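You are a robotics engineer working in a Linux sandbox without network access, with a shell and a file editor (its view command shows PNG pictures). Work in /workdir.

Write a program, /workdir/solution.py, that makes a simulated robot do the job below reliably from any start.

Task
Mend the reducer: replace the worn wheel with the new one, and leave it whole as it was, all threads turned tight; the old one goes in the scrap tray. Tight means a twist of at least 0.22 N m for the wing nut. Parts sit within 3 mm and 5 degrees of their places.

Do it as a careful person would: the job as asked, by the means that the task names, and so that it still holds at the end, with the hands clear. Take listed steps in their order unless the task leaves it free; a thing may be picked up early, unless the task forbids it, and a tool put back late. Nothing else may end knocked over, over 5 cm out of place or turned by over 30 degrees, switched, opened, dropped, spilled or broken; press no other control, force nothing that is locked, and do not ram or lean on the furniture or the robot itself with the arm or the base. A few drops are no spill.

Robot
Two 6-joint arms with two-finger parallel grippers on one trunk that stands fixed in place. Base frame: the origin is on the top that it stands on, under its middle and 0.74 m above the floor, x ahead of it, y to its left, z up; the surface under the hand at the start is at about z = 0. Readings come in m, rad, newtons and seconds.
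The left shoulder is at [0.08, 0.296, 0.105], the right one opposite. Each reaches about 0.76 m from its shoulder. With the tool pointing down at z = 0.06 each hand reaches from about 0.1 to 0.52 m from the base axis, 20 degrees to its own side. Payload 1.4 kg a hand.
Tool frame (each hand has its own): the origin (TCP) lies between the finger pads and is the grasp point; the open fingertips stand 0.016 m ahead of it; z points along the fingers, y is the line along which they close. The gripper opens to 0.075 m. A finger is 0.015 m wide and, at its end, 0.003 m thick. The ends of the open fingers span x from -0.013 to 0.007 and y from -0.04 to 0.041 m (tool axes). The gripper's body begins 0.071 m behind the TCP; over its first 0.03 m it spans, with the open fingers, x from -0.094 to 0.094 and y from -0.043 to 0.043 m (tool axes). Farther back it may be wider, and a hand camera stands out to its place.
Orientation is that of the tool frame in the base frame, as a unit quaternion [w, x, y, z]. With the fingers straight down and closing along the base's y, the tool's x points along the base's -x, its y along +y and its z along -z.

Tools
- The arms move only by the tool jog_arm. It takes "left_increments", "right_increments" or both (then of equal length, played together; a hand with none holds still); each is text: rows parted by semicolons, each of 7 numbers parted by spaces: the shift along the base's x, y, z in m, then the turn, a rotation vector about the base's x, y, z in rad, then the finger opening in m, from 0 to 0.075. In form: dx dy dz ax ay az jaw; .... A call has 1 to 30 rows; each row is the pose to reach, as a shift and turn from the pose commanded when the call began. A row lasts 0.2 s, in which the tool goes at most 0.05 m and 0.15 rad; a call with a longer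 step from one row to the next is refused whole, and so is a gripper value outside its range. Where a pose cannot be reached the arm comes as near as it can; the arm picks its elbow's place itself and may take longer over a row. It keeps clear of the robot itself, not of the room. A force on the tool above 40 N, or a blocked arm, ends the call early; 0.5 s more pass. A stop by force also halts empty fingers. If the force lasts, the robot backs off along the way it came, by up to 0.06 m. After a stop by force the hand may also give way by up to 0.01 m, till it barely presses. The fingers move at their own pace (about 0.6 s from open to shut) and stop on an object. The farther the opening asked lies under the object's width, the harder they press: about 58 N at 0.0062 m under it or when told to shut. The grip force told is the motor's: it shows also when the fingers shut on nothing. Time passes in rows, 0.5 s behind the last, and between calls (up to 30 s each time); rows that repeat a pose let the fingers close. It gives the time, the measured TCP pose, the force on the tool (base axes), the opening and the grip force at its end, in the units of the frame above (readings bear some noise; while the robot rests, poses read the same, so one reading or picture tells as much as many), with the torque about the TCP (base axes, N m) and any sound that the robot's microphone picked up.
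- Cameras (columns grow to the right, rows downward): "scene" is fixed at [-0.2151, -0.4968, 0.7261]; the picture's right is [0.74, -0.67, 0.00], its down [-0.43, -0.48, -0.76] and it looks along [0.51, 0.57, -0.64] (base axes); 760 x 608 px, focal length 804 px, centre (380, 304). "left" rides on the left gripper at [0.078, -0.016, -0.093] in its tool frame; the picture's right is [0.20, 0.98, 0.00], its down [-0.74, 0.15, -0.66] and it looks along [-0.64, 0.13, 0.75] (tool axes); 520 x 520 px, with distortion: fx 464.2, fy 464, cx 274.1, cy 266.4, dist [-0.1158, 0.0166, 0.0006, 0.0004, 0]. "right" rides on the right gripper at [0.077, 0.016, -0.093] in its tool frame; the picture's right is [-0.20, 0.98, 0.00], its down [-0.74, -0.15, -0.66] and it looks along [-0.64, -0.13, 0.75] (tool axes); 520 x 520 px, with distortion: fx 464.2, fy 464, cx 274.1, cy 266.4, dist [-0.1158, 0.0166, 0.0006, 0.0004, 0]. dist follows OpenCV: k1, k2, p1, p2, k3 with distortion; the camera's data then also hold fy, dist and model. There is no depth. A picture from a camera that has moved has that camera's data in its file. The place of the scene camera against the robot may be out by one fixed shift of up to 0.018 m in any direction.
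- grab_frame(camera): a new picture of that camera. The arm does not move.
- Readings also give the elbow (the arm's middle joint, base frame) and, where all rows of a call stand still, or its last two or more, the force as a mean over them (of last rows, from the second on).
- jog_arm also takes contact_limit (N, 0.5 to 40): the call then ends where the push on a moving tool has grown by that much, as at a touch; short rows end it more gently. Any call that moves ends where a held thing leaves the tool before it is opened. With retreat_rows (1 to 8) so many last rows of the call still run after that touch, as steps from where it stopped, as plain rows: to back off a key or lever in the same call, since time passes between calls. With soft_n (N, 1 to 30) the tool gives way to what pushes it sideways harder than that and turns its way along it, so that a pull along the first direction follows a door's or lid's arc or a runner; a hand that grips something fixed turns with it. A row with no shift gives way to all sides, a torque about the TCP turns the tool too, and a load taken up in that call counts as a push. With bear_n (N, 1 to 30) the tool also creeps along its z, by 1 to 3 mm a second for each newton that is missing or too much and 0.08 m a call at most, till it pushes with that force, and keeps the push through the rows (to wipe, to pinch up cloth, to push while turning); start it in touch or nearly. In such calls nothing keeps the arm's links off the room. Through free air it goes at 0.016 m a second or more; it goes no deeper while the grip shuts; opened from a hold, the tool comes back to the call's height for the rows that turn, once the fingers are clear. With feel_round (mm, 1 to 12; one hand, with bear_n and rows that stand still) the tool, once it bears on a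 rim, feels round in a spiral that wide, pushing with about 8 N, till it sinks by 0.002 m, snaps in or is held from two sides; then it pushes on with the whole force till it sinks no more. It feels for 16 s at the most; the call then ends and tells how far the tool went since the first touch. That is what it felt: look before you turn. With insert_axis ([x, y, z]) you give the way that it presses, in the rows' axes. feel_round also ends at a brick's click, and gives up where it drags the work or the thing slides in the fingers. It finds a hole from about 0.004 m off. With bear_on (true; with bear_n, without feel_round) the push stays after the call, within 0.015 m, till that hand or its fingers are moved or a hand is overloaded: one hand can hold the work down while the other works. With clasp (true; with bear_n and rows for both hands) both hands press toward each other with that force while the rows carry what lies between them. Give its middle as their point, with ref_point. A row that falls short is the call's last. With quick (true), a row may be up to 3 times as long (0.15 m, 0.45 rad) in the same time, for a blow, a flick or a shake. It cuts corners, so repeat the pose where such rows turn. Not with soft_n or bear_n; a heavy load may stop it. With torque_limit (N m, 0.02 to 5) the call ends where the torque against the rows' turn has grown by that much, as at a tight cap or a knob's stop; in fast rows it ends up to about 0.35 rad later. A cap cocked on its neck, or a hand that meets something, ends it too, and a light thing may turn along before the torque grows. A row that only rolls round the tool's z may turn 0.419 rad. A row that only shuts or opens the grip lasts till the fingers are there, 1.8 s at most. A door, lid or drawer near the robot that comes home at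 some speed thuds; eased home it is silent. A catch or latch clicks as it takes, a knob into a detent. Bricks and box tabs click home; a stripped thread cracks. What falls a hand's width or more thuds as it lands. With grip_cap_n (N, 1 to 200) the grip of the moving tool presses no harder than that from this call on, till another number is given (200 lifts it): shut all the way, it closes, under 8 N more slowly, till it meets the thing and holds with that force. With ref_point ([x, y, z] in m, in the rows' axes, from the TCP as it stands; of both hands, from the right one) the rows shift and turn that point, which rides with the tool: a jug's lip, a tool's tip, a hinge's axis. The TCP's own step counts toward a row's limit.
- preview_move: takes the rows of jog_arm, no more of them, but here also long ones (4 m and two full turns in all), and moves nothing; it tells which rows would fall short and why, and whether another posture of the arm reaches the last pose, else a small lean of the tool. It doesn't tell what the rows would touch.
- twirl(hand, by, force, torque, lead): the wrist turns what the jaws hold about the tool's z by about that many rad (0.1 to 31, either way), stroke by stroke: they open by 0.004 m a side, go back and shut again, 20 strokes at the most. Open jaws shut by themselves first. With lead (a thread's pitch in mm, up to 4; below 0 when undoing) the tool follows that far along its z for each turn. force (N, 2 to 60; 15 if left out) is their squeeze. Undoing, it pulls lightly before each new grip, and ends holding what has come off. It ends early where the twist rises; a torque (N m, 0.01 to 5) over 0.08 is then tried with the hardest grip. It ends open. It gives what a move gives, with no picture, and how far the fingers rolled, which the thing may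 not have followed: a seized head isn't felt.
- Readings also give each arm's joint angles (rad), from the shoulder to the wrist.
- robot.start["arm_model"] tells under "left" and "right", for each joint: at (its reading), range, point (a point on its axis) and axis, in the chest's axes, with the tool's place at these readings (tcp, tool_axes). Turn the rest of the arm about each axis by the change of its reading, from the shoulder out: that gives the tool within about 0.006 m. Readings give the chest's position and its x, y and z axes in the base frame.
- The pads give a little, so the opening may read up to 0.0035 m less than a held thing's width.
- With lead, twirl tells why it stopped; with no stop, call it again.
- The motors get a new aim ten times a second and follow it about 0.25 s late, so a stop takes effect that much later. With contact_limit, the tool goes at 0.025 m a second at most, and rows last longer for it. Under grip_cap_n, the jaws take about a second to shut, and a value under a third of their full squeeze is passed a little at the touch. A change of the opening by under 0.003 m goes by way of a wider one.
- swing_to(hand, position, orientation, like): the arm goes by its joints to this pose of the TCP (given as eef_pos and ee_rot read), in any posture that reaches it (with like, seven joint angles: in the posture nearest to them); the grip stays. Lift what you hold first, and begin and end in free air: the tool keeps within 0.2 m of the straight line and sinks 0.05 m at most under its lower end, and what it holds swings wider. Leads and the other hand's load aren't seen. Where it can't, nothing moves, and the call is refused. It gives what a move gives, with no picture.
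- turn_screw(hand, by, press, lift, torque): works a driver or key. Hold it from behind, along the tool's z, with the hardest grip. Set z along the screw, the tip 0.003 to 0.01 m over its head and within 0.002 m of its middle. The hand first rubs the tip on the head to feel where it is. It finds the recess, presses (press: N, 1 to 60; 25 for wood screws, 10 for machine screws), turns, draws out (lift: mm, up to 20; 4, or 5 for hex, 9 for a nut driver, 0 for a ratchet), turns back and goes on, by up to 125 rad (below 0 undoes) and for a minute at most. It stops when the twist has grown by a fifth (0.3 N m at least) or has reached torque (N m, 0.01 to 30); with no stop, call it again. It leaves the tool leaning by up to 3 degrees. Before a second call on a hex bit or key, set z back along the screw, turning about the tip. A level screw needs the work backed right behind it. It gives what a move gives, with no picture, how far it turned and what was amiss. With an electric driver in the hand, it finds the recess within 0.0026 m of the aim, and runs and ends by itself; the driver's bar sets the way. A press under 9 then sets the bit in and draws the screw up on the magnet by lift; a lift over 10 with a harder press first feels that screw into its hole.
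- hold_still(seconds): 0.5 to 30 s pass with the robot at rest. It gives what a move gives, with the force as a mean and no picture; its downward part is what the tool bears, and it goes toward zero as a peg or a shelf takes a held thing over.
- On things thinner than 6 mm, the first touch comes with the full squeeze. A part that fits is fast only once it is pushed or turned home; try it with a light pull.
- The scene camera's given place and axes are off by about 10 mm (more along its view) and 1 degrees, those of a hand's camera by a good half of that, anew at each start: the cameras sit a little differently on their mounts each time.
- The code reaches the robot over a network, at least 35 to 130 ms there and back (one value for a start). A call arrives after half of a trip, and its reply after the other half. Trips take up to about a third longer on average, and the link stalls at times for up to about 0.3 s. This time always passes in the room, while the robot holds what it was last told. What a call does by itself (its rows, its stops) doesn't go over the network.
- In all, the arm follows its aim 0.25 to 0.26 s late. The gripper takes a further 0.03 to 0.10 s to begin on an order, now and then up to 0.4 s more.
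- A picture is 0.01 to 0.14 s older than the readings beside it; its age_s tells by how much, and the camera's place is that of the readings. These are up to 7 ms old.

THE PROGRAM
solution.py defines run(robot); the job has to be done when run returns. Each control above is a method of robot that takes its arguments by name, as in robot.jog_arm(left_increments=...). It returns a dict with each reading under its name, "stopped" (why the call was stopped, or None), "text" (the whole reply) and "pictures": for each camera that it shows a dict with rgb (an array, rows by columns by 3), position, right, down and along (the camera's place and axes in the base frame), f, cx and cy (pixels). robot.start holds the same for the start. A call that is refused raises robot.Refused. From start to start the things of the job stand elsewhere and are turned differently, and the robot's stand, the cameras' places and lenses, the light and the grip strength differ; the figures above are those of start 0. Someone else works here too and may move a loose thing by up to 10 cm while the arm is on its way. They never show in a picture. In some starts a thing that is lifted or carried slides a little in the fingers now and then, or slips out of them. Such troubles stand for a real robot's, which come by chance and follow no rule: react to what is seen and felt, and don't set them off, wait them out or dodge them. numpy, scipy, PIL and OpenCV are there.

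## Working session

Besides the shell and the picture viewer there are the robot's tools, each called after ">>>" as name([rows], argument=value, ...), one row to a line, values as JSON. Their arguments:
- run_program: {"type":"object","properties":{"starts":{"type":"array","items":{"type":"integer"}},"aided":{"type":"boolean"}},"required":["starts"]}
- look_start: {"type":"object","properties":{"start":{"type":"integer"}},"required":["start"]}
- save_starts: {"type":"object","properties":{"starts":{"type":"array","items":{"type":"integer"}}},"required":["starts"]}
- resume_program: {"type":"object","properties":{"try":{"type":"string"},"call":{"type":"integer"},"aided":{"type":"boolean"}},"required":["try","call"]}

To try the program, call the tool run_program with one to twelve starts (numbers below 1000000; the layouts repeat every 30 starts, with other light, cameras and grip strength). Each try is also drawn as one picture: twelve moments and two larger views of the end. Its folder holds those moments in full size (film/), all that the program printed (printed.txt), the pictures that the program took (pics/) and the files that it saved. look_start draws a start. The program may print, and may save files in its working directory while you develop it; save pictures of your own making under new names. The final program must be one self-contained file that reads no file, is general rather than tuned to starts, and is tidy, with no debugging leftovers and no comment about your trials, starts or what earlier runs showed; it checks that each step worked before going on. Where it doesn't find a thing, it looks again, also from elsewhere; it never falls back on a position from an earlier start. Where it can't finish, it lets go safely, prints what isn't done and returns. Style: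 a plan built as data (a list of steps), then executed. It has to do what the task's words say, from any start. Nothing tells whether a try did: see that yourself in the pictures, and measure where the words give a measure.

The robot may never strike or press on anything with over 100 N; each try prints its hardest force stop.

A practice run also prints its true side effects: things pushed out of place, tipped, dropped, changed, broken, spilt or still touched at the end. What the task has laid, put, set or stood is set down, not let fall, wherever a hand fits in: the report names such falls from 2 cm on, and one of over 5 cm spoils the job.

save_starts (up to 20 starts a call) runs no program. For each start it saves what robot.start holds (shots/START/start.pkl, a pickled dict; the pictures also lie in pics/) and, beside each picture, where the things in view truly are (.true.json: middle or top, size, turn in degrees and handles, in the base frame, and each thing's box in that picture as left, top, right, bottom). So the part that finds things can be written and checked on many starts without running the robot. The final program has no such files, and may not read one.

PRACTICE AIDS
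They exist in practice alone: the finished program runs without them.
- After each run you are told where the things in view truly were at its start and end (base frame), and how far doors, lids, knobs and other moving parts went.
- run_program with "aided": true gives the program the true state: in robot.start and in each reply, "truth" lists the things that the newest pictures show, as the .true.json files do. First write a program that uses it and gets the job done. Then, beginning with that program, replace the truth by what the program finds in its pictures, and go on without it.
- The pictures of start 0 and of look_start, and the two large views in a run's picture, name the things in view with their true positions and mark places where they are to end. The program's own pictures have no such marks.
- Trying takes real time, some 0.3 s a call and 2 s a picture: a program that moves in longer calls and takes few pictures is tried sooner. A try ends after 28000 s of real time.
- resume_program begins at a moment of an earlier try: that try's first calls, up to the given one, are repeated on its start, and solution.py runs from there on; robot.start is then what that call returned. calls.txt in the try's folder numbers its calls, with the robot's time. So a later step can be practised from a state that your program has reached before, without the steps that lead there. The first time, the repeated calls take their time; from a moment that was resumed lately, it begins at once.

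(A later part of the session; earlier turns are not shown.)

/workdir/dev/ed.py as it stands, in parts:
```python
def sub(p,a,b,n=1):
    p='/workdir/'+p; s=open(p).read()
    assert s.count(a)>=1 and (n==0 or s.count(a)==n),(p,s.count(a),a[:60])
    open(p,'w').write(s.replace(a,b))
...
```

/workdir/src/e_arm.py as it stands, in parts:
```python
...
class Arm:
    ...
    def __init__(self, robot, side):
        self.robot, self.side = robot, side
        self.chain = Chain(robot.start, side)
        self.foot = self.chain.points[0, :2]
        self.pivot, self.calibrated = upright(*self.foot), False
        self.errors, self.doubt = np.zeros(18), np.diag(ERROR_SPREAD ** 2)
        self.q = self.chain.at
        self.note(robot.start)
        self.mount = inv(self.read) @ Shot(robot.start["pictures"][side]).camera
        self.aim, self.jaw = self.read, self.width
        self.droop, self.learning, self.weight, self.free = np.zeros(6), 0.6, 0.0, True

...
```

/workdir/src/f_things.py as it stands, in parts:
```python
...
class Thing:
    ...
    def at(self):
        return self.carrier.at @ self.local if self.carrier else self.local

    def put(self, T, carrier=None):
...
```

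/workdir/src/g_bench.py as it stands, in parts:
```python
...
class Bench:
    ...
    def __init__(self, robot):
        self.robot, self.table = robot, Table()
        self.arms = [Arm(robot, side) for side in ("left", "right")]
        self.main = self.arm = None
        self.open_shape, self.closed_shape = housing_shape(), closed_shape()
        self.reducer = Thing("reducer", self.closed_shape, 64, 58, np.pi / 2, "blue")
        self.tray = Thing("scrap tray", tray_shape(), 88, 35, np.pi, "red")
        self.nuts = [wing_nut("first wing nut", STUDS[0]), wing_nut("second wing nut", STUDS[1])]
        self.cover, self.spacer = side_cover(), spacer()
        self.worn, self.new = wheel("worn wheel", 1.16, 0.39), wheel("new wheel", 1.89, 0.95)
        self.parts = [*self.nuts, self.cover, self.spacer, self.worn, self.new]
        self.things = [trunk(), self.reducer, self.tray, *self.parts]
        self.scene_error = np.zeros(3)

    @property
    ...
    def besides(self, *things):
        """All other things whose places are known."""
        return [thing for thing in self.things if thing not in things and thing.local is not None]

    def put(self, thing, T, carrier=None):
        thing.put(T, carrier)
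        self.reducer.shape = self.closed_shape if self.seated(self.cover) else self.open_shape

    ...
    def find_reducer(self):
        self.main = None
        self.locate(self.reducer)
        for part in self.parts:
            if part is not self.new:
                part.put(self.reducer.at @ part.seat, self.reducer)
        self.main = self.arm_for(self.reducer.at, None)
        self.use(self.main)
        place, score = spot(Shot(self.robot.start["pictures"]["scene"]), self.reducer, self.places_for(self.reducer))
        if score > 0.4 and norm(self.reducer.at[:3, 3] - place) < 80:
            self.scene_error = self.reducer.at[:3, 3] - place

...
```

```bash
cd /workdir && cat src/h_job.py src/i_run.py dev/harness.py dev/ed.py dev/show.py
```

```text
# ---------------------------------------------------------------- handling the parts

ROCKING = DEG * np.array([1.2, -1.2, 2.5, -2.5, 4.5, -4.5])
TIGHT = 0.55            # N m as read, of which the wrist's own friction makes about 0.1
WINDUP = 0.72           # N m per radian, once a nut bears on the cover

Leg = namedtuple("Leg", "cost grip goal carrier")


class Fitter(Bench):
    """Takes, carries, fits and screws the parts."""

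    # choosing grips and ways

    def strain(self, arm, part, T, carrier):
        """For each of YAWS, how awkward it is for an arm to hold a part that stands at T."""
        strain, postures = np.full(len(YAWS), np.inf), {}
        mounted = carrier is self.reducer
        if mounted and arm is not self.main:
            return strain
        heights = self.table.heights(self.besides(part), 6)
        for k, yaw in enumerate(YAWS):
            grip = part.grip_pose(T, yaw)
            q, points = arm.joints_for(grip), apply(grip, hand_points(part.opening + 8))
            if q is None or abs(q[5]) > arm.chain.range[5, 1] - 0.15:
                continue
            if arm.joints_for(raised(grip, part.peg + 3 - T[2, 3] if mounted else 32)) is None:
                continue
            if mounted or self.clearance(points, heights) > T[2, 3] - 4:
                strain[k], postures[k] = q[5] ** 2, q
        order = sorted(postures, key=lambda k: postures[k][5])
        if order and arm is self.arm:
            order = order[len(order) // 2:] + order[len(order) // 2::-1]
            above = arm.joints_for(arm.leaning(hand_pose(*T[:2, 3], 130, YAWS[order[0]])))
            approach = [] if above is None else [(arm.q + above) / 2, above]
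            for row in arm.barred(approach + [postures[k] for k in order], part.opening + 8):
                if row >= len(approach):
                    strain[order[row - len(approach)]] = np.inf
        return strain + 2 * (np.isinf(np.roll(strain, 1)) | np.isinf(np.roll(strain, -1)))

    def easiest(self, part, start, goals, carrier, before, after):
        """The easiest leg from a pose to one of the goals, given the strains at both ends."""
        def along(strain, T):
            return strain[np.round((yaw_of(T) + part.grips) / YAWS[1]).astype(int) % len(YAWS)]
        costs = np.array([along(before, start) + along(after, goal) for goal in goals])
        goal, grip = np.unravel_index(np.argmin(costs), costs.shape)
        return Leg(costs[goal, grip], part.grips[grip], goals[goal], carrier)

    def free_places(self, part, arms):
        return self.table.free_places(part.radius, self.besides(part), arms, self.reducer.at[:2, 3])

    def next_leg(self, part, goals, carrier):
        """How the arm in use brings a part to one of the goals, or else to a place on the table
        from which it can be brought there.  Without goals, any free place will do."""
        arm = self.arm
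        here = self.strain(arm, part, part.at, part.carrier)
        ends = {other: self.strain(other, part, goals[0], carrier) for other in self.arms} if goals else {arm: None}
        if goals and (leg := self.easiest(part, part.at, goals, carrier, here, ends[arm])).cost < np.inf:
            return leg
        for other in sorted(ends, key=lambda other: other is not arm):
            if np.isinf(here).all() or goals and np.isinf(ends[other]).all():
                continue
            for place in self.free_places(part, {arm, other}):
                down, up = (self.strain(one, part, place, None) if goals or one is arm else None for one in (arm, other))
                legs = [self.easiest(part, part.at, [turned(place, yaw)], None, here, down) for yaw in YAWS]
                costs = [leg.cost + (self.easiest(part, leg.goal, goals, carrier, up, ends[other]).cost if goals else 0)
                         for leg in legs]
                if min(costs) < np.inf:
                    return legs[np.argmin(costs)]
        return None

    # taking

    def check_mounted(self, part):
        if not self.inspect(part):
            raise Trouble(f"the {part.name} is not to be seen in the reducer")

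    def grasp(self, part, grip):
        """Shut the fingers on a part, with the hand at yaw `grip` against it."""
        def target(above):
            return raised(part.grip_pose(part.at, yaw_of(part.at) + grip), above)
        arm, mounted = self.arm, part.carrier is self.reducer
        self.travel(target(max(part.peg - part.at[2, 3] - 10, 25) if mounted else 25),
                    part.opening + (0 if mounted else 8), within=2)
        for above in (12, 0):
            shot = self.snap()
            if mounted:
                self.align(shot)
            elif not self.follow(shot, part):
                raise Trouble(f"the {part.name} is not where it was")
            arm.go(target(above), pace=8, within=1.2 if above else 0.7)
        arm.go(part.width - 6.5, free=False)
        if abs(arm.width - part.width) > 2.5:
            raise Trouble(f"the fingers missed the {part.name}")

    def check_hold(self, shot):
        """Measure how the held part sits in the fingers; it may have slid or tipped."""
        arm, part = self.arm, self.held
        axes, pads = arm.at[:3, :3], arm.at @ pose([0, 0, 8])
        guesses = [pads @ pose([0, 0, slid], rot([0, tipped * DEG, 0])) @ inv(pads) @ part.at
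                   for slid in (-3, 0, 3, 6, 9) for tipped in range(-20, 21, 5)]
        snug = refined(shot, part.shape, part.at, (), (0.7, 0.7, 0.7, 0.5, 0.7, 1.5), axes)
        loose = max((refined(shot, part.shape, T, (), (2, 1, 2, 1.5, 4, 3), axes, (6, 4, 3, 3, 2, 2))
                     for T in likely_poses(shot, part.shape, guesses, (), 24, 4)), key=lambda fit: fit.score)
        fit = loose if loose.score > snug.score + 0.06 else snug
        if fit.score < 0.4 or abs(arm.width - part.width) > 2.5:
            raise Trouble(f"the {part.name} has slipped")
        part.put(fit.at, arm)

    def carrying(self, T):
        """The tool's pose that brings the held part to T."""
        return T @ inv(self.held.local)

    def feed(self, T, slack, floor=-np.inf):
        """Slide the held part along its peg to T, rocking it if it catches.
        Tells whether it came within `slack` of there, or of the height `floor` that stops it."""
        def arrived():
            return abs(self.held.at[2, 3] - max(T[2, 3], floor)) < slack
        self.arm.go(self.carrying(T), pace=4, free=False)
        for start, end in zip(np.r_[0, ROCKING], ROCKING):
            if arrived():
                break
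            turns = np.linspace(start, end, int(abs(end - start) / (0.5 * DEG)) + 2)[1:]
            self.arm.go(*[self.carrying(turned(T, turn)) for turn in turns], free=False)
        return arrived()

    def draw_off(self):
        """Lift the held part straight off its peg."""
        part = self.held
        base = upright(*(self.reducer.at @ part.seat)[:2, 3], 0, yaw_of(part.at))
        first = min(part.at[2, 3] + 8, part.peg + 3)
        for z in np.linspace(first, part.peg + 3, int((part.peg + 3 - first) / 12) + 2):
            if not self.feed(raised(base, z), 5):
                raise Trouble(f"the {part.name} does not come off")

    def take(self, part, grip):
        arm, mounted = self.arm, part.carrier is self.reducer
        self.grasp(part, grip)
        gripped = inv(self.reducer.at) @ arm.at
        self.put(part, part.at, arm)
        part.local[1, 3], arm.weight = 0, part.weight
        if mounted:
            self.draw_off()
        else:
            arm.go(raised(arm.at, 12), pace=5, free=False)
        shot = self.snap()
        self.check_hold(shot)
        if mounted and part is self.worn:
            keyway = yaw_of(gripped @ part.local) + keyway_turn(shot, part.at)
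            self.new.seat = upright(*part.seat[:3, 3], keyway)

    # putting

    def let_go(self, carrier):
        """Ease the pressure, open the fingers and lift them clear of the part."""
        arm, part = self.arm, self.held
        self.put(part, level(part.at), carrier)
        arm.weight = 0
        arm.go(part.opening, free=False)
        arm.go(arm.leaning(raised(arm.at, 28)), pace=8)

    def set_down(self, goal, carrier):
        """Stand the held part on the table or in the tray."""
        arm, part = self.arm, self.held
        if carrier:
            if not self.see(carrier):
                raise Trouble(f"the {carrier.name} is not where it was")
            goal = pose(carrier.at[:3, 3] + 4 * UP, goal[:3, :3])
        self.travel(self.carrying(raised(goal, 12)), within=2.5)
        self.check_hold(self.snap())
        for depth in (3, 6, 9, 12):
            arm.go(arm.leaning(self.carrying(raised(goal, -depth))), pace=4, free=False)
            if part.at[2, 3] > goal[2, 3] - depth + 2.3:
                break
        if abs(part.at[2, 3] - goal[2, 3]) > 8:
            raise Trouble(f"the {part.name} finds no footing")
        self.let_go(carrier)
        if not self.follow(self.snap(), part) and not self.see(part):
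            raise Trouble(f"the {part.name} does not stand where it was put")

    def slide_on(self, goal):
        """Thread the held part on its peg and lower it as far as it goes."""
        def target(z, shift=(0, 0)):
            return self.reducer.at @ upright(*part.seat[:2, 3] + shift, z, yaw)
        arm, part, yaw = self.arm, self.held, yaw_of(inv(self.reducer.at) @ goal)
        self.travel(self.carrying(target(part.peg + 10)))
        for shift in ((0, 0), (0.9, 0.5), (-0.9, 0.5), (0, -1)):
            for within in (1.0, 0.5):
                shot = self.snap()
                self.check_hold(shot)
                self.align(shot)
                arm.go(self.carrying(target(part.peg + 3, shift)), within=within)
            heights = np.linspace(part.peg - 5, part.rest - 4, int((part.peg - part.rest - 2) / 7) + 2)
            if (all(self.feed(target(z), 4.2) for z in heights[:-1])
                    and self.feed(target(heights[-1]), 1.5, part.rest)):
                self.let_go(self.reducer)
                shot = self.snap()
                self.align(shot)
                if not self.on_peg(shot, part):
                    self.check_mounted(part)
                return
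            self.draw_off()
        raise Trouble(f"the {part.name} does not go on")

    def move(self, part, goals=(), carrier=None):
        """Make one leg of a part's way to one of the goals."""
        self.locate(part, self.arm_for(goals[0], self.main) if goals else None)
        leg = self.next_leg(part, goals, carrier)
        other = next(arm for arm in self.arms if arm is not self.arm)
        if not leg and other.distance(part.at) < REACH + 30 and part.carrier is not self.reducer:
            self.use(other)
            leg = self.see(part) and self.next_leg(part, goals, carrier)
        if not leg:
            raise Trouble(f"no arm can move the {part.name}")
        self.take(part, leg.grip)
        if leg.carrier is self.reducer:
            self.slide_on(leg.goal)
        else:
            self.set_down(leg.goal, leg.carrier)

    # screwing

    def grip_nut(self, nut):
        """Grip a nut on its stud.  `stroke` becomes the hand's least yaw, `wrist` its yaw now."""
        self.check_mounted(nut)
        strain = self.strain(self.main, nut, self.reducer.at @ nut.seat, self.reducer)
        totals = sum(np.roll(strain, -k) for k in range(len(YAWS) // 2 + 1))
        if np.isinf(totals).all():
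            raise Trouble(f"the hand has no room to turn the {nut.name}")
        self.stroke = YAWS[np.argmin(totals)]
        self.wrist = self.stroke + (yaw_of(nut.at) - self.stroke) % np.pi
        self.grasp(nut, self.wrist - yaw_of(nut.at))

    def spin(self, nut, angle, press=0.0):
        """Turn a gripped nut counterclockwise by `angle`, with a new grip after each half turn."""
        def arc(turn, rise=0.0, sink=0.0):
            shares = np.linspace(0, 1, int(abs(turn) / 0.4) + 2)[1:]
            poses = [nut.grip_pose(raised(nut.at, s * rise - sink), self.wrist + s * turn) for s in shares]
            self.wrist += turn
            return poses

        def room():
            return np.clip(angle, self.stroke - self.wrist, self.stroke + np.pi - self.wrist)
        while abs(angle) > 0.02:
            regrip = [nut.opening, *arc(-np.sign(angle) * np.pi), nut.width - 6.5] if abs(room()) < 0.01 else []
            turn = room()
            rise = np.clip(nut.local[2, 3] + PITCH * turn / (2 * np.pi), nut.seat[2, 3], nut.rest) - nut.local[2, 3]
            self.arm.go(*regrip, *arc(turn, rise, press), quick=True, free=False)
            nut.put(turned(raised(nut.at, rise), turn), self.reducer)
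            angle -= turn
            if abs(self.arm.width - nut.width) > 3:
                raise Trouble(f"the fingers lost the {nut.name}")

    # the steps

    def lay_aside(self, part):
        if part.carrier is self.reducer:
            self.move(part)
        else:
            self.locate(part)

    def unscrew(self, nut):
        if nut.carrier is self.reducer:
            self.grip_nut(nut)
            turns = (nut.rest - nut.local[2, 3]) / PITCH + 0.6
            for _ in range(2):
                self.spin(nut, np.pi * turns)
                self.align(self.snap())
            self.arm.go(nut.opening, raised(self.arm.at, 25), pace=8)
        self.lay_aside(nut)

    def scrap(self, part):
        for _ in range(3):
            self.move(part, [turned(raised(self.tray.at, 4), yaw) for yaw in YAWS], self.tray)
            if part.carrier is self.tray and np.all(np.abs(part.local[:2, 3]) < (28, 43)):
                return
        raise Trouble(f"the {part.name} is not in the tray")

    def fit(self, part):
        for _ in range(4):
            turns = YAWS if part in self.nuts else [0]
            self.move(part, [turned(self.reducer.at @ part.seat, turn) for turn in turns], self.reducer)
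            if self.seated(part):
                return
        raise Trouble(f"the {part.name} is not in its seat")

    def screw_tight(self, nut):
        """Run a nut down till it is nearly home, then turn on by small steps till it is tight."""
        self.grip_nut(nut)
        for _ in range(6):
            turns = (nut.local[2, 3] - nut.seat[2, 3]) / PITCH - 0.9
            if turns < 0.4:
                break
            self.spin(nut, -2 * np.pi * min(turns, 2), 1.5 * (nut.local[2, 3] > nut.rest - 1))
            counted, shot = nut.local, self.snap()
            self.align(shot)
            if not self.on_peg(shot, nut) or nut.local[2, 3] < counted[2, 3] + 1:
                nut.local = counted
        else:
            raise Trouble(f"the {nut.name} does not take the thread")
        most = 0
        for _ in range(40):
            self.spin(nut, -np.clip((TIGHT - most) / WINDUP, 0.08, 0.5))
            most = max(most, self.arm.twist)
            if most >= TIGHT:
                break
        self.arm.go(nut.opening, raised(self.arm.at, 25), pace=8, free=False)
        self.check_mounted(nut)
        if most < TIGHT or nut.local[2, 3] > nut.seat[2, 3] + 1.5:
            raise Trouble(f"the {nut.name} is not tight")

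    def recover(self):
        """After a mishap: put down what is still held, and get the hand clear."""
        arm, part = self.arm, self.held
        if part:
            peg = self.reducer.at @ part.seat
            threaded = norm(part.at[:2, 3] - peg[:2, 3]) < 5 and part.at[2, 3] < part.peg - 2
            if abs(arm.width - part.width) > 4:
                near = norm(part.at[:2, 3] - peg[:2, 3]) < 15
                self.put(part, level(part.at), self.reducer if near else None)
                arm.weight = 0
            elif threaded:
                for z in np.arange(part.at[2, 3] - 4, part.rest - 8, -6):
                    if not self.feed(upright(*peg[:2, 3], z, yaw_of(part.at)), 4.2, part.rest):
                        break
                self.let_go(self.reducer)
            else:
                self.set_down(self.nearest_rest(part), None)
        if arm:
            arm.go(min(max(arm.jaw, arm.width + 8), 75), free=False)
            self.travel(hand_pose(*arm.at[:2, 3], max(arm.at[2, 3], 115), yaw_of(arm.at)))

    def nearest_rest(self, part):
        """A free place at which the hand can put down the part that it holds."""
        for place in self.free_places(part, [self.arm]):
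            strain = self.strain(self.arm, part, place, None)
            if np.isfinite(strain).any():
                return turned(place, YAWS[np.argmin(strain)] + yaw_of(part.at) - yaw_of(self.arm.at))
        raise Trouble(f"there is no room for the {part.name}")


# ---------------------------------------------------------------- the job

def make_plan(fitter):
    """The steps: what each is called, what does it, and to what."""
    first, second = fitter.nuts
    return [
        ("find the reducer", fitter.find_reducer),
        ("map the table", fitter.map_table),
        ("find the new wheel", fitter.locate, fitter.new),
        ("find the scrap tray", fitter.locate, fitter.tray),
        ("take off the first wing nut", fitter.unscrew, first),
        ("take off the second wing nut", fitter.unscrew, second),
        ("take off the cover", fitter.lay_aside, fitter.cover),
        ("take off the spacer", fitter.lay_aside, fitter.spacer),
        ("put the worn wheel in the scrap tray", fitter.scrap, fitter.worn),
        ("fit the new wheel", fitter.fit, fitter.new),
        ("fit the spacer", fitter.fit, fitter.spacer),
        ("fit the cover", fitter.fit, fitter.cover),
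        ("put on the first wing nut", fitter.fit, first),
        ("tighten the first wing nut", fitter.screw_tight, first),
        ("put on the second wing nut", fitter.fit, second),
        ("tighten the second wing nut", fitter.screw_tight, second),
        ("take the hand away", fitter.withdraw),
    ]


def attempt(fitter, name, action, *things):
    """Do a step, and after a mishap try it again; tells whether it got done."""
    for mishaps in range(5):
        try:
            if mishaps:
                fitter.recover()
            action(*things)
            return True
        except (Trouble, fitter.robot.Refused) as trouble:
            print(f"{name}: {trouble}")
    return False


import pickle, os, time, traceback
np.set_printoptions(precision=1,suppress=True,linewidth=200)
class Rec:
    def __init__(s,robot,n=0): s.r=robot; s.start=robot.start; s.Refused=robot.Refused; s.n=n; s.truth=robot.start.get('truth'); s.t=0; s.last=robot.start
    def __getattr__(s,name):
        if name.startswith('__'): raise AttributeError(name)
        def f(**kw):
            try: r=getattr(s.r,name)(**kw)
            finally: s.n+=1
            if 'truth' in r and name=='grab_frame': s.truth=r['truth']
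            if 't' in r: s.t=r['t']; s.last=r
            x=[l for l in r['text'].split('\n') if not l.startswith(('t:','left_','right_','chest','taken','every row')) and 'joints allow' not in l and not l.startswith('stops so far')]
            if x or r['stopped']: log(f'! {name}:',' / '.join(x)[:300])
            return r
        return f
REC=[None]; K=[0]; FITS=[]; DEPTH=[0]; T0=time.time(); LOG=[None]; JOB=[None]; MOVES=[]
def log(*a):
    if LOG[0] is None: LOG[0]=open('log.txt','a')
    print('[%d %.0fs]'%(REC[0].n,REC[0].t)+' '*DEPTH[0],*a,file=LOG[0],flush=True)
_tr=Trouble.__init__
def tinit(s,*a): _tr(s,*a); log('!!!! TROUBLE',*a)
Trouble.__init__=tinit
def ps(T): return 'None' if T is None else '%s y%.1f l%.1f'%(T[:3,3],yaw_of(T)/DEG,min(lean_of(T),np.pi-lean_of(T))/DEG)
_fit=Fit.__init__
def fit_init(s,sights,*a,**k): _fit(s,sights,*a,**k); s._s=sights; FITS.append(s); del FITS[:-12]
Fit.__init__=fit_init
def draw(fit,name):
    shot,shape,T,others=fit._s(fit.x)[-1]
    rows,px,nm=traced(shot,shape,T,others)
    if not hasattr(shot,'marks'): shot.marks=[]
    if len(px): shot.marks.append((name,px,*nearest_edges(shot,px,nm,2)))
TN={'first wing nut':'wing nut','second wing nut':'wing nut','cover':'side cover','spacer':'steel spacer','reducer':'keyed shaft'}
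def tru(th):
    ts=[t for t in REC[0].truth or [] if t['name']==TN.get(th.name,th.name) and 'centre' in t]
    if not ts or th.at is None: return ''
    t=min(ts,key=lambda t:norm(np.array(t['centre'])*1000-th.at[:3,3]))
    return ' TRUE [%.0f %.0f %.0f] y%s l%s'%(t['centre'][0]*1000,t['centre'][1]*1000,t['foot_top_z'][0]*1000,t['yaw'],t['tilt'])
def watch(cls,name,fits=False,before=False):
    if not hasattr(cls,name): return
    f=getattr(cls,name)
    def g(s,*a,**k):
        th=next((x for x in a if isinstance(x,Thing)),None)
        if name in('check_hold','feed','let_go','set_down','slide_on','draw_off'): th=s.held
        if name in('sight','orient'): th=s.reducer
        if before: log(name,th.name if th else '',*[ps(x) for x in a if isinstance(x,np.ndarray) and x.shape==(4,4)],*['%.2f'%x for x in a if np.isscalar(x)],'...')
        if fits: FITS.clear()
        DEPTH[0]+=1; n0=REC[0].n
        try: r=f(s,*a,**k)
        except Trouble:
            if fits and FITS: draw(max(FITS,key=lambda f:f.score),name); log(name,'failed','/'.join('%.2f'%f.score for f in FITS),tru(th) if th else '')
            raise
        finally: DEPTH[0]-=1
        o=[name,'' if r is None or isinstance(r,(Shot,Fit)) else r if not isinstance(r,Leg) else 'cost %.1f grip %.0f goal %s %s'%(r.cost,r.grip/DEG,ps(r.goal),r.carrier and r.carrier.name)]
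        if fits and FITS:
            b=max(FITS,key=lambda f:f.score); draw(b,name); o.append('sc '+'/'.join('%.2f'%f.score for f in FITS[:6])+' n%d'%b.count)
            if name=='find_mount': o.append(b.x[:3])
        if name=='feed': o.append('to %.1f calls %d'%(a[0][2,3],REC[0].n-n0))
        if name=='spin': o.append('by %.2f M %.2f w %.1f'%(a[1],s.arm.twist,s.arm.width))
        if name in('grasp','travel'): o.append('%s hand %s w %.1f calls %d'%(s.arm.side,ps(s.arm.at),s.arm.width,REC[0].n-n0))
        if name=='check_hold': o.append('local %s rot %s'%(th.local[:3,3],th.local[:2,2]/DEG))
        if name=='calibrate': e=s.arm.errors; o.append('%s err %s %s %s'%(s.arm.side,e[:6]/DEG,e[6:9],e[9:12]/DEG))
        if th is not None: o.append('%s %s%s'%(th.name,ps(th.at),tru(th) if fits else ''))
        log(*o); return r
    setattr(cls,name,g)
for n in('sight','orient','recognise','follow','on_peg'): watch(Bench,n,True)
watch(Arm,'find_mount',True); watch(Fitter,'check_hold',True)
for n in('calibrate','find'): watch(Bench,n,before=True)
watch(Bench,'travel')
for n in('take','set_down','slide_on','recover'): watch(Fitter,n,before=True)
for n in('next_leg','grasp','feed','spin','let_go'): watch(Fitter,n)
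_drive=Arm.drive
def drive(s,path,**k):
    q0=s.q
    try: _drive(s,path,**k)
    finally: MOVES.append(dict(n=REC[0].n,side=s.side,q0=q0,path=path[-3:],q=s.q,aim=s.chain.solve(s.aim,s.q),weight=s.weight,droop=s.droop.copy(),free=s.free,F=REC[0].last.get(s.side+'_force')))
Arm.drive=drive
_snap=Arm.snap
def snap(s,*a,**k):
    shot=_snap(s,*a,**k); shot.n=REC[0].n; shot.mount=s.mount; shot.truth=REC[0].truth; shot.q=s.q; shot.side=s.side; shot.width=s.width
    shot.things={t.name:t.at for t in JOB[0].things}; SHOTS.append(shot); flush(3); return shot
Arm.snap=snap; SHOTS=[]
_init=Shot.__init__
def init(s,p): _init(s,p); s.picture=p
Shot.__init__=init
def flush(keep=0):
    while len(SHOTS)>keep:
        s=SHOTS.pop(0); d={k:v for k,v in s.__dict__.items() if k not in('rgb','responses','clear','picture')}
        d['picture']={**s.picture,'rgb':cv2.imencode('.jpg',np.asarray(s.picture['rgb']),[cv2.IMWRITE_JPEG_QUALITY,95])[1]}; d['clear']=cv2.imencode('.png',s.clear)[1]
        with open('shots.pkl','ab') as f: pickle.dump(d,f)
class P(pickle.Pickler):
    def persistent_id(s,o): return 'robot' if isinstance(o,Rec) else ('cls',o.__name__) if isinstance(o,type) and globals().get(o.__name__) is o and o.__module__==__name__ else None
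class U(pickle.Unpickler):
    def persistent_load(s,i): return REC[0] if i=='robot' else globals()[i[1]]
def save(job,k):
    import gzip
    with gzip.open(f'ck_{REC[0].n}.pkl','wb') as f: P(f).dump((job,k))
def load(run,n):
    import gzip
    REC[0].n=n; return U(gzip.open(f'/workdir/runs/{run}/ck_{n}.pkl','rb')).load()
RESUME=None; UNTIL=99
def main(robot):
    job,k0=load(*RESUME) if RESUME else (Fitter(robot),0); JOB[0]=job
    for k,(name,action,*args) in list(enumerate(make_plan(job)))[k0:UNTIL]:
        save(job,k); log('=====',k,name); print('%d %s: call %d, %.0f s (real %.0f)'%(k,name,robot.n,robot.t,time.time()-T0))
        if 'attempt' in globals():
            if not attempt(job,name,action,*args): print('GAVE UP'); break
        else: action(*args)
    print('end: call %d, %.0f s (real %.0f)'%(robot.n,robot.t,time.time()-T0))
def run(robot):
    REC[0]=Rec(robot)
    try: main(REC[0])
    except Exception: print(traceback.format_exc()[-900:]); log(traceback.format_exc())
    finally: flush(); pickle.dump(MOVES,open('moves.pkl','wb'))
def sub(p,a,b,n=1):
    p='/workdir/'+p; s=open(p).read()
    assert s.count(a)>=1 and (n==0 or s.count(a)==n),(p,s.count(a),a[:60])
    open(p,'w').write(s.replace(a,b))
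def between(p,a,b,new):
    p='/workdir/'+p; s=open(p).read(); i=s.index(a); j=s.index(b,i+1) if b else len(s)
    open(p,'w').write(s[:i]+new+s[j:])
A,B,C,D,E,F,G,H,I=['src/'+x for x in 'a_geometry.py b_vision.py c_shapes.py d_chain.py e_arm.py f_things.py g_bench.py h_job.py i_run.py'.split()]
exec(open('dev/lib.py').read())
# usage: show.py size cols run:n,n,n run:a-b
size,cols=int(sys.argv[1]),int(sys.argv[2]); ims=[]
for arg in sys.argv[3:]:
    run,ns=arg.split(':'); run=os.path.basename(glob.glob(f'runs/{run.replace("_","_start")}')[0]); want=set()
    for x in ns.split(','):
        a,*b=x.split('-'); want|=set(range(int(a),int(b[0] if b else a)+1))
    for n,s in shots(run,want).items():
        im=bright(s,size=size).copy(); f=size/520
        if not os.environ.get('PLAIN'):
            for name,px,off,st in getattr(s,'marks',[]):
                for p,o,w in zip(px,off,st): cv2.circle(im,(int(((p[0]+.5)*f-.5)*16),int(((p[1]+.5)*f-.5)*16)),14,(0,255,0) if abs(o)<1 and w>0.15 else (255,0,0),-1,cv2.LINE_AA,4)
        cv2.putText(im,f'{run.replace("_start","_")}:{n}',(5,size-8),0,0.5,(255,255,0),1); ims.append(im)
sheet(ims,cols)
```

```bash
cd /workdir && cat dev/lib.py; for d in runs/023_*; do echo "== $d"; grep -E 'TROUBLE|! jog|Error|Refused' $d/log.txt | cut -c1-220; done
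```

```text
import glob,pickle,sys,os
for _f in sorted(glob.glob('/workdir/src/*.py')): exec(compile(open(_f).read(),_f,'exec'))
from PIL import Image
np.set_printoptions(precision=2,suppress=True,linewidth=200)
def overlay(details,crop=None,scale=2,size=None):
    shot=details[0][0]
    if crop is None:
        P=np.vstack([d[2] for d in details]); c=(P.min(0)+P.max(0))/2; h=(P.max(0)-P.min(0)).max()/2+15; crop=(c[0]-h,c[1]-h,2*h)
    if size: scale=size/crop[2]
    n=int(round(crop[2]*scale))
    M=np.array([[scale,0,-crop[0]*scale],[0,scale,-crop[1]*scale]],float)
    im=cv2.warpAffine((255*(shot.rgb/255)**0.75).astype('uint8'),M,(n,n),flags=cv2.INTER_CUBIC)
    for _,rows,px,nm,off,st in details:
        for p,o,s in zip(px,off,st):
            q=(p-crop[:2])*scale
            cv2.circle(im,(int(q[0]*16),int(q[1]*16)),20,(0,255,0) if abs(o)<1 and s>0.15 else (255,0,0),-1,cv2.LINE_AA,4)
    return im
def sheet(ims,cols,name='pics/a.png'):
    h,w=ims[0].shape[:2]; W=Image.new('RGB',(cols*w,h*((len(ims)+cols-1)//cols)))
    for i,m in enumerate(ims): W.paste(Image.fromarray(np.asarray(m,'uint8')),((i%cols)*w,(i//cols)*h))
    W.save(name)
def rpose(r,h):
    w,x,y,z=r[h+'_ee_rot']
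    return pose(1000*np.array(r[h+'_eef_pos']),Rotation.from_quat([x,y,z,w]).as_matrix())
def trace(*a): pass
def shots(run,only=None):
    out={}
    with open(f'/workdir/runs/{run}/shots.pkl','rb') as f:
        while True:
            try: d=pickle.load(f)
            except EOFError: return out
            if only is not None and d['n'] not in only: continue
            d['picture']['rgb']=cv2.imdecode(d['picture']['rgb'],-1); d['clear']=cv2.imdecode(d['clear'],-1)
            s=Shot(d['picture']); s.__dict__.update(d); out[d['n']]=s
def bright(s,crop=None,size=None):
    im=(255*(s.picture['rgb']/255)**0.75).astype('uint8')
    if crop: im=im[crop[1]:crop[1]+crop[2],crop[0]:crop[0]+crop[2]]
    return cv2.resize(im,(size,size),interpolation=cv2.INTER_CUBIC) if size else im
== runs/023_start30
[20 22s]  !!!! TROUBLE the left camera does not show the reducer
[248 366s]  !!!! TROUBLE the left arm cannot reach a pose
[311 426s]   !!!! TROUBLE the left hand does not get to its place
== runs/023_start31
[25 33s]  !!!! TROUBLE the left camera does not show the reducer
[295 439s]   ! jog_arm: left hand out of reach, approached as far as the arm can: row 26 (row 26: the arm would meet the robot's body; short by 0.008 m and 0.0 rad)
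== runs/023_start32
[24 27s]  !!!! TROUBLE the left camera does not show the reducer
== runs/023_start33
[59 79s] !!!! TROUBLE the reducer is not to be seen
[120 160s] !!!! TROUBLE the reducer is not to be seen
[181 241s] !!!! TROUBLE the reducer is not to be seen
[242 323s] !!!! TROUBLE the reducer is not to be seen
[303 404s] !!!! TROUBLE the reducer is not to be seen
== runs/023_start35
[59 78s] !!!! TROUBLE the reducer is not to be seen
[107 134s]  !!!! TROUBLE the right camera does not show the reducer
== runs/023_start38
== runs/023_start41
[24 28s]  !!!! TROUBLE the left camera does not show the reducer
[85 104s] !!!! TROUBLE the hand has no room to turn the first wing nut
[90 108s] !!!! TROUBLE the hand has no room to turn the first wing nut
[95 112s] !!!! TROUBLE the hand has no room to turn the first wing nut
[100 116s] !!!! TROUBLE the hand has no room to turn the first wing nut
[105 121s] !!!! TROUBLE the hand has no room to turn the first wing nut
== runs/023_start43
[59 81s] !!!! TROUBLE the reducer is not to be seen
[112 150s] !!!! TROUBLE the reducer is not to be seen
[165 220s] !!!! TROUBLE the reducer is not to be seen
[218 291s] !!!! TROUBLE the reducer is not to be seen
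[271 361s] !!!! TROUBLE the reducer is not to be seen
== runs/023_start44
[24 31s]  !!!! TROUBLE the left camera does not show the reducer
== runs/023_start52
[20 24s]  !!!! TROUBLE the left camera does not show the reducer
== runs/023_start53
[40 50s]  !!!! TROUBLE the left camera does not show the reducer
[259 386s]   ! jog_arm: stopped in row 3 (left hand): the held thing left the tool; the commanded pose is now the measured one
[259 386s]   !!!! TROUBLE the left arm was stopped: stopped in row 3 (left hand): the held thing left the tool; the commanded pose is now the measured one
== runs/023_start56
[24 28s]  !!!! TROUBLE the left camera does not show the reducer
```

```bash
cd /workdir && head -60 runs/023_start33/log.txt | cut -c1-200
```

```text
[0 0s] ===== 0 find the reducer
[0 0s] find reducer ...
[2 4s]  travel  left hand [127.1 162.6 140.4] y-63.7 l0.1 w 75.0 calls 1
[3 4s]  recognise False sc 0.28/0.32/0.35 n204 reducer [168. 128.   0.] y-0.0 l0.0 TRUE [170 150 4] y-180.0 l0
[4 6s]  travel  left hand [132.  143.  140.1] y-23.8 l0.3 w 75.0 calls 1
[5 6s]  recognise False sc 0.39/0.24/0.26 n201 reducer [160. 128.   0.] y-0.0 l0.0 TRUE [170 150 4] y-180.0 l0
[6 10s]  travel  left hand [164.5 166.7 141.9] y-94.0 l0.2 w 75.0 calls 1
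[7 10s]  recognise False sc 0.31/0.34/0.38 n211 reducer [168. 120.   0.] y-0.0 l0.0 TRUE [170 150 4] y-180.0 l0
[8 12s]  travel  left hand [141.4 148.5 140.9] y-48.0 l0.3 w 75.0 calls 1
[9 12s]  recognise False sc 0.22/0.19/0.19 n200 reducer [184. 128.   0.] y-0.0 l0.0 TRUE [170 150 4] y-180.0 l0
[10 16s]  travel  left hand [229.6 347.1 144.9] y14.1 l0.5 w 75.0 calls 1
[11 18s]  travel  right hand [304.2 -92.2 138.3] y40.4 l0.4 w 75.0 calls 1
[12 18s]  recognise False sc 0.28/0.29/0.28 n231 reducer [464. -48.   0.] y-0.0 l0.0 TRUE [170 150 4] y-180.0 l0
[13 21s]  travel  right hand [ 335.9 -144.1  141.9] y45.8 l0.5 w 75.0 calls 1
[14 21s]  recognise False sc 0.27/0.32/0.29 n243 reducer [440. -32.   0.] y-0.0 l0.0 TRUE [170 150 4] y-180.0 l0
[15 23s]  travel  right hand [ 311.1 -104.1  143. ] y20.8 l0.2 w 75.0 calls 1
[16 23s]  recognise False sc 0.32/0.33/0.23 n231 reducer [472. -56.   0.] y-0.0 l0.0 TRUE [170 150 4] y-180.0 l0
[17 26s]  travel  right hand [ 338.7 -140.5  141.1] y35.3 l0.3 w 75.0 calls 1
[18 26s]  recognise False sc 0.22/0.22/0.28 n230 reducer [464. -48.   0.] y-0.0 l0.0 TRUE [170 150 4] y-180.0 l0
[19 31s]  travel  right hand [ 138.7 -455.6  144.7] y-63.0 l0.3 w 75.0 calls 1
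[21 33s]  travel  right hand [ 204.2 -398.1  145.5] y-34.9 l0.2 w 75.0 calls 1
[23 35s]  travel  right hand [ 234.  -316.3  145.1] y-5.5 l0.2 w 75.0 calls 1
[25 37s]  travel  right hand [ 222.1 -230.4  144.3] y22.8 l0.2 w 75.0 calls 1
[27 39s]  travel  right hand [ 171.  -160.9  145.6] y52.1 l0.3 w 75.0 calls 1
[29 41s]  travel  right hand [  98.9 -130.1  144.5] y77.2 l0.1 w 75.0 calls 1
[31 44s]  travel  right hand [ 227.6 -343.3  144.7] y-13.7 l0.7 w 75.0 calls 1
[32 47s]  travel  left hand [170.8 198.9 141.2] y-40.1 l1.0 w 75.0 calls 1
[33 47s]  recognise False sc 0.36/0.39/0.43 n178 reducer [176. 128.   0.] y-0.0 l0.0 TRUE [170 150 4] y-180.0 l0
[34 49s]  travel  left hand [141.2 142.4 140.5] y-22.1 l0.4 w 75.0 calls 1
[35 49s]  recognise False sc 0.26/0.22/0.24 n197 reducer [168. 128.   0.] y-0.0 l0.0 TRUE [170 150 4] y-180.0 l0
[36 52s]  travel  left hand [168.5 165.3 141.4] y-92.9 l0.0 w 75.0 calls 1
[37 52s]  recognise False sc 0.35/0.24/0.35 n196 reducer [168. 120.   0.] y-0.0 l0.0 TRUE [170 150 4] y-180.0 l0
[38 55s]  travel  left hand [142.1 147.7 140.9] y-48.1 l0.1 w 75.0 calls 1
[39 55s]  recognise False sc 0.18/0.17/0.23 n198 reducer [184. 128.   0.] y-0.0 l0.0 TRUE [170 150 4] y-180.0 l0
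[40 59s]  travel  left hand [138.5 461.7 144.9] y63.1 l0.6 w 75.0 calls 1
[42 61s]  travel  left hand [202.5 393.9 144.3] y34.6 l0.9 w 75.0 calls 1
[44 63s]  travel  left hand [235.  316.2 144.9] y5.4 l0.1 w 75.0 calls 1
[46 65s]  travel  left hand [220.8 230.6 145.5] y-22.8 l0.1 w 75.0 calls 1
[48 67s]  travel  left hand [168.6 160.5 146.2] y-52.0 l0.4 w 75.0 calls 1
[50 69s]  travel  left hand [ 97.7 131.3 145.4] y-77.7 l0.3 w 75.0 calls 1
[52 71s]  travel  left hand [131.9 162.6 141.3] y-62.8 l0.3 w 75.0 calls 1
[53 71s]  recognise False sc 0.37/0.37/0.35 n209 reducer [168. 128.   0.] y-0.0 l0.0 TRUE [170 150 4] y-180.0 l0
[54 73s]  travel  left hand [132.8 144.3 140.5] y-23.6 l0.4 w 75.0 calls 1
[55 73s]  recognise False sc 0.40/0.26/0.26 n204 reducer [160. 128.   0.] y-0.0 l0.0 TRUE [170 150 4] y-180.0 l0
[56 76s]  travel  left hand [163.4 168.6 141.3] y-94.0 l0.2 w 75.0 calls 1
[57 76s]  recognise False sc 0.32/0.34/0.38 n210 reducer [168. 120.   0.] y-0.0 l0.0 TRUE [170 150 4] y-180.0 l0
[58 79s]  travel  left hand [141.  148.5 141.3] y-48.3 l0.3 w 75.0 calls 1
[59 79s]  recognise False sc 0.18/0.32/0.22 n204 reducer [184. 128.   0.] y-0.0 l0.0 TRUE [170 150 4] y-180.0 l0
[59 79s] find False reducer None
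[59 79s] !!!! TROUBLE the reducer is not to be seen
[59 79s] recover  ...
[61 82s]  travel  left hand [140.9 149.  141.7] y-48.3 l0.1 w 75.0 calls 1
[61 82s] recover 
[61 82s] find reducer ...
[63 83s]  travel  left hand [127.7 155.2 140.5] y-64.8 l0.1 w 75.0 calls 1
[64 83s]  recognise False sc 0.24/0.33/0.28 n204 reducer [168. 120.   0.] y-0.0 l0.0 TRUE [170 150 4] y-180.0 l0
[65 86s]  travel  left hand [132.2 136.2 140.9] y-25.1 l0.3 w 75.0 calls 1
[66 86s]  recognise False sc 0.23/0.24/0.22 n203 reducer [160. 128.   0.] y-0.0 l0.0 TRUE [170 150 4] y-180.0 l0
[67 89s]  travel  left hand [162.8 167.4 141.3] y-94.1 l0.2 w 75.0 calls 1
[68 89s]  recognise False sc 0.35/0.33/0.19 n195 reducer [168. 120.   0.] y-0.0 l0.0 TRUE [170 150 4] y-180.0 l0
```

```bash
cd /workdir && cat > /tmp/e.py <<'E'
exec(open('/workdir/dev/ed.py').read())
sub(F,'''        return self.carrier.at @ self.local if self.carrier else self.local
''','''        """Its pose, or None while it has not been found."""
        base = self.carrier.at if self.carrier else np.eye(4)
        return None if base is None or self.local is None else base @ self.local
''')
sub(G,'''        self.scene_error = np.zeros(3)
''','''        for part in self.parts[:-1]:
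            part.carrier, part.local = self.reducer, part.seat
        self.scene_error = np.zeros(3)
''')
sub(G,"thing not in things and thing.local is not None]","thing not in things and thing.at is not None]")
sub(G,'''        for part in self.parts:
            if part is not self.new:
                part.put(self.reducer.at @ part.seat, self.reducer)
''','')
sub(E,"self.aim, self.jaw = self.read, self.width","self.aim, self.jaw = self.read, min(self.width, 75)")
E
python3 /tmp/e.py; sed -n '/\[23[0-9] /,/\[26[0-9] /p' runs/023_start30/log.txt | cut -c1-190; echo; grep -E '^\[(30[0-9]|31[0-9]) ' runs/023_start30/log.txt | cut -c1-190
```

```text
[231 349s]  let_go  worn wheel [199.9 -60.2   6.3] y-15.8 l0.0
[232 349s]  follow True sc 0.72 n207 worn wheel [199.2 -59.9   6.6] y-15.9 l0.0 TRUE [194 -68 4] y162.0 l0
[232 349s] set_down  worn wheel [199.2 -59.9   6.6] y-15.9 l0.0
[232 349s] ===== 9 fit the new wheel
[232 349s] find new wheel ...
[233 353s]  travel  left hand [ 69.1 151.2  78.9] y-86.3 l0.3 w 74.9 calls 1
[234 353s]  recognise True sc 0.81/0.81/0.81 n216 new wheel [ 69.  167.2  -0.3] y99.1 l0.0 TRUE [69 161 0] y97.0 l0
[234 353s] find True new wheel [ 69.  167.2  -0.3] y99.1 l0.0
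[235 353s]  ! preview_move: left hand would fall short: row 3, 4, 7, 8, 9, 10, 11, 12, 13, 14, 15, 16, 17, 18, 19, 20, 21, 22, 23, 24, 25, 26, 27, 28 (row 3: the arm would meet the robot's b
[236 353s] next_leg cost 2.8 grip 190 goal [220.9 159.9  18. ] y-178.4 l0.0 reducer new wheel [ 69.  167.2  -0.3] y99.1 l0.0
[236 353s] take new wheel 3.32 ...
[237 356s]   travel  left hand [ 67.8 168.3  59.1] y-71.3 l0.1 w 45.0 calls 1
[238 356s]   follow True sc 0.81 n213 new wheel [ 69.1 166.9  -0. ] y99.2 l0.0 TRUE [69 161 0] y97.0 l0
[241 357s]   follow True sc 0.84 n199 new wheel [ 68.9 166.9   0.4] y99.1 l0.0 TRUE [69 161 0] y97.0 l0
[244 360s]  grasp  left hand [ 68.6 167.7  33.8] y-70.7 l0.3 w 29.2 calls 8 new wheel [ 68.9 166.9   0.4] y99.1 l0.0
[246 362s]  check_hold  sc 0.82/0.82/0.81/0.82/0.82 n173 local [-0.8 -0.1 33.4] rot [0.2 0.3] new wheel [ 68.9 168.5  10.7] y99.0 l0.2 TRUE [69 162 10] y97.0 l0
[246 362s] take  new wheel [ 68.9 168.5  10.7] y99.0 l0.2
[246 362s] slide_on new wheel [220.9 159.9  18. ] y-178.4 l0.0 ...
[247 366s]  travel  left hand [220.7 159.3 130.8] y11.6 l0.4 w 29.2 calls 1
[248 366s]  check_hold  sc 0.29/0.55/0.53/0.57/0.53 n175 local [-14.3   1.2  36.8] rot [22.2 -1.6] new wheel [234.4 163.6  93.9] y-177.0 l22.7 TRUE [225 151 82] y-180.0 l26
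[248 366s]  sight True sc 0.94 n133 reducer [220.8 159.8   0. ] y1.5 l0.0 TRUE [222 151 4] y-180.0 l3
[248 366s]  !!!! TROUBLE the left arm cannot reach a pose
[248 366s] recover  ...
[249 366s]  ! preview_move: left hand would fall short: row 19, 20, 21, 22, 23, 24, 25, 26, 27 (row 19: the arm would meet the robot's body; short by 0.001 m and 0.105 rad; another posture o
[249 366s]  set_down new wheel [112.  76.   0.] y91.4 l0.0 ...
[252 372s]   travel  left hand [112.4  72.5  50.5] y-78.7 l22.3 w 29.2 calls 3
[253 372s]   check_hold  sc 0.55/0.84/0.84/0.68/0.83 n174 local [-11.9   0.   33.3] rot [25.  0.] new wheel [111.2  73.8  15.1] y92.9 l4.0 TRUE [110 67 10] y91.0 l4
[256 377s]   let_go  new wheel [111.2  73.7   2.2] y91.8 l0.0
[257 377s]   follow True sc 0.78 n192 new wheel [111.3  73.6   1.9] y91.8 l0.0 TRUE [109 66 0] y90.0 l0
[257 377s]  set_down  new wheel [111.3  73.6   1.9] y91.8 l0.0
[259 380s]  travel  left hand [110.9  74.6 115.1] y-79.8 l0.4 w 45.4 calls 1
[259 380s] recover 
[259 380s] find new wheel ...
[260 382s]  travel  left hand [106.   96.7  78.4] y-77.2 l0.3 w 74.9 calls 1

[300 418s]   follow True sc 0.91 n83 spacer [339.3 192.6   0.8] y19.9 l0.0 TRUE [339 180 0] y-71.0 l0
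[302 419s]   follow True sc 0.84 n83 spacer [339.7 193.    0.9] y19.9 l0.0 TRUE [339 180 0] y-71.0 l0
[311 426s]   !!!! TROUBLE the left hand does not get to its place
[311 426s] recover  ...
[313 429s]  travel  left hand [336.2 194.  114.3] y-30.4 l0.0 w 53.6 calls 1
[313 429s] recover 
[313 429s] find spacer ...
[314 431s]  travel  left hand [318.2 202.   71.7] y-20.9 l0.2 w 74.9 calls 1
[315 431s]  recognise True sc 0.92 n83 spacer [339.9 193.3   0.9] y19.9 l0.0 TRUE [339 180 0] y-71.0 l0
[315 431s] find True spacer [339.9 193.3   0.9] y19.9 l0.0
[317 431s] next_leg cost 0.0 grip 310 goal [220.8 159.7  50. ] y1.4 l0.0 reducer spacer [339.9 193.3   0.9] y19.9 l0.0
[317 431s] take spacer 5.41 ...
[318 433s]   travel  left hand [341.2 193.4  43.6] y-30.3 l0.7 w 45.7 calls 1
[319 433s]   follow True sc 0.89 n83 spacer [339.5 193.1   0.9] y19.9 l0.0 TRUE [339 180 0] y-71.0 l0
```

```bash
cd /workdir && grep -E '^\[(2[4-8][0-9]) ' runs/023_start53/log.txt | cut -c1-200; ls runs/023_start53 runs/023_start53/film; cat runs/023_start53/*.txt | head -0; ls shots/11 shots/11/pics
```

```text
[240 365s]  travel  left hand [122.5 -40.5  28.9] y-80.1 l0.6 w 20.5 calls 1
[241 365s]  check_hold  sc 0.77/0.67/0.77/0.72/0.77 n57 local [ 0.6 -0.  16.2] rot [-0.1 -0. ] spacer [122.5 -40.   12.6] y-19.8 l0.4 TRUE [120 -43 11] y-110.0 l1
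[244 370s]  let_go  spacer [120.8 -40.1   1. ] y-19.8 l0.0
[245 370s]  follow True sc 0.88 n83 spacer [122.  -39.8   1.5] y-19.8 l0.0 TRUE [118 -43 0] y-110.0 l0
[245 370s] set_down  spacer [122.  -39.8   1.5] y-19.8 l0.0
[245 370s] ===== 8 put the worn wheel in the scrap tray
[246 373s] travel  left hand [204.3  86.5 119.6] y-56.8 l0.4 w 74.7 calls 1
[247 373s] sight True sc 0.97 n197 reducer [223.4  54.7   0. ] y0.4 l0.0 TRUE [220 50 4] y-180.0 l0
[247 373s] on_peg True sc 0.64/0.65/0.48 n162 worn wheel [223.4  54.7  18.4] y0.8 l0.0 TRUE [220 50 18] y-180.0 l0
[249 373s]  ! preview_move: left hand would fall short: row 19, 20, 21 (row 19: the arm would meet the robot's body; short by 0.003 m and 0.89 rad; no clear posture reaches the last pose from here; it
[249 373s] next_leg cost 0.0 grip 300 goal [112.  28.   0.] y-20.0 l0.0 None worn wheel [223.4  54.7  18.4] y0.8 l0.0
[249 373s] take worn wheel 5.24 ...
[250 376s]   travel  left hand [223.8  56.6 113.1] y-59.0 l0.2 w 36.6 calls 1
[251 376s]   sight True sc 0.98 n180 reducer [223.1  54.5   0. ] y0.2 l0.0 TRUE [220 50 4] y-180.0 l0
[253 378s]   sight True sc 0.95 n153 reducer [223.   54.5   0. ] y0.2 l0.0 TRUE [220 50 4] y-180.0 l0
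[255 380s]  grasp  left hand [223.2  55.2  51.8] y-59.5 l0.4 w 29.5 calls 6 worn wheel [223.   54.5  18.4] y0.6 l0.0
[256 382s]  feed True to 26.4 calls 1 worn wheel [222.2  55.   22.8] y0.5 l0.1
[257 383s]  feed True to 37.5 calls 1 worn wheel [222.5  55.5  32.7] y0.6 l0.5
[258 385s]  feed True to 48.6 calls 1 worn wheel [223.2  54.4  48.2] y0.6 l0.4
[259 386s]   ! jog_arm: stopped in row 3 (left hand): the held thing left the tool; the commanded pose is now the measured one
[259 386s]   !!!! TROUBLE the left arm was stopped: stopped in row 3 (left hand): the held thing left the tool; the commanded pose is now the measured one
[259 386s] recover  ...
[261 388s]  travel  left hand [222.   56.7 109.4] y-59.6 l0.8 w 30.7 calls 1
[261 388s] recover 
[262 390s] travel  left hand [202.7  84.9 118.6] y-56.5 l0.2 w 74.7 calls 1
[263 390s] sight True sc 0.99 n164 reducer [223.2  54.6   0. ] y0.3 l0.0 TRUE [220 50 4] y-177.0 l0
[263 390s] on_peg True sc 0.63/0.63/0.51 n163 worn wheel [223.2  54.6  17.9] y2.8 l0.0 TRUE [220 50 18] y-178.0 l0
[265 390s]  ! preview_move: left hand would fall short: row 19, 20, 21 (row 19: the arm would meet the robot's body; short by 0.003 m and 0.925 rad; no clear posture reaches the last pose from here; i
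[265 390s] next_leg cost 0.0 grip 300 goal [112.  28.   0.] y-20.0 l0.0 None worn wheel [223.2  54.6  17.9] y2.8 l0.0
[265 390s] take worn wheel 5.24 ...
[267 394s]   travel  left hand [224.4  54.  114.4] y-57.2 l0.3 w 36.6 calls 2
[268 394s]   sight True sc 0.98 n178 reducer [222.9  54.6   0. ] y0.1 l0.0 TRUE [220 50 4] y-177.0 l0
[271 397s]   sight True sc 0.95 n154 reducer [222.6  54.6   0. ] y0.1 l0.0 TRUE [220 50 4] y-177.0 l0
[276 402s]  grasp  left hand [223.2  54.2  51. ] y-57.4 l0.5 w 29.5 calls 11 worn wheel [222.6  54.6  17.9] y2.6 l0.0
[277 403s]  feed True to 25.9 calls 1 worn wheel [222.4  55.2  23.2] y2.5 l0.4
[279 406s]  feed True to 37.1 calls 2 worn wheel [222.7  55.2  32.7] y3.6 l0.6
[281 408s]  feed True to 48.3 calls 2 worn wheel [222.4  55.3  43.9] y3.8 l0.6
[282 410s]  feed True to 59.4 calls 1 worn wheel [222.   55.3  55.3] y2.7 l0.6
[283 411s]  feed True to 70.6 calls 1 worn wheel [222.3  55.5  66.1] y2.7 l0.7
[284 412s]  feed True to 81.8 calls 1 worn wheel [222.4  55.7  76.9] y2.6 l0.6
[285 413s]  feed True to 93.0 calls 1 worn wheel [222.2  55.8  88.9] y2.7 l0.6
[286 413s]  check_hold  sc 0.63/0.62/0.60/0.63/0.55 n176 local [ 0.6  0.1 33.1] rot [-0.3 -0. ] worn wheel [222.4  55.6  88.9] y2.8 l0.3 TRUE [219 50 88] y-178.0 l0
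[286 413s] take  worn wheel [222.4  55.6  88.9] y2.8 l0.3
[286 413s] set_down worn wheel [112.  28.   0.] y-20.0 l0.0 ...
[287 416s]  travel  left hand [112.1  26.7  41.3] y-79.9 l0.3 w 29.5 calls 1
[288 416s]  check_hold  sc 0.62/0.61/0.59/0.61/0.56 n175 local [ 0.6  0.  33.2] rot [-0.3  0. ] worn wheel [111.9  27.2   8.1] y-19.8 l0.3 TRUE [109 23 7] y160.0 l0
runs/023_start53:
calls.txt
ck_0.pkl
ck_149.pkl
ck_200.pkl
ck_223.pkl
ck_245.pkl
ck_315.pkl
ck_376.pkl
ck_418.pkl
ck_450.pkl
ck_477.pkl
ck_522.pkl
ck_553.pkl
ck_595.pkl
ck_61.pkl
ck_73.pkl
ck_76.pkl
ck_99.pkl
film
film.png
log.txt
moves.pkl
pics
printed.txt
shots.pkl
solution.py

runs/023_start53/film:
00_0s.png
01_29s.png
02_66s.png
03_92s.png
04_131s.png
05_192s.png
06_270s.png
07_373s.png
08_514s.png
09_603s.png
10_707s.png
11_812s.png
shots/11:
pics
start.pkl

shots/11/pics:
000_left.json
000_left.png
000_left.true.json
000_right.json
000_right.png
000_right.true.json
000_scene.json
000_scene.png
000_scene.true.json
```

```bash
cd /workdir && sed -n '246,248p' runs/023_start30/calls.txt | cut -c1-1500; python3 dev/show.py 400 3 023_30:246,248,253
```

```text
246 361.8 s grab_frame
247 365.8 s jog_arm
248 365.9 s grab_frame
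```

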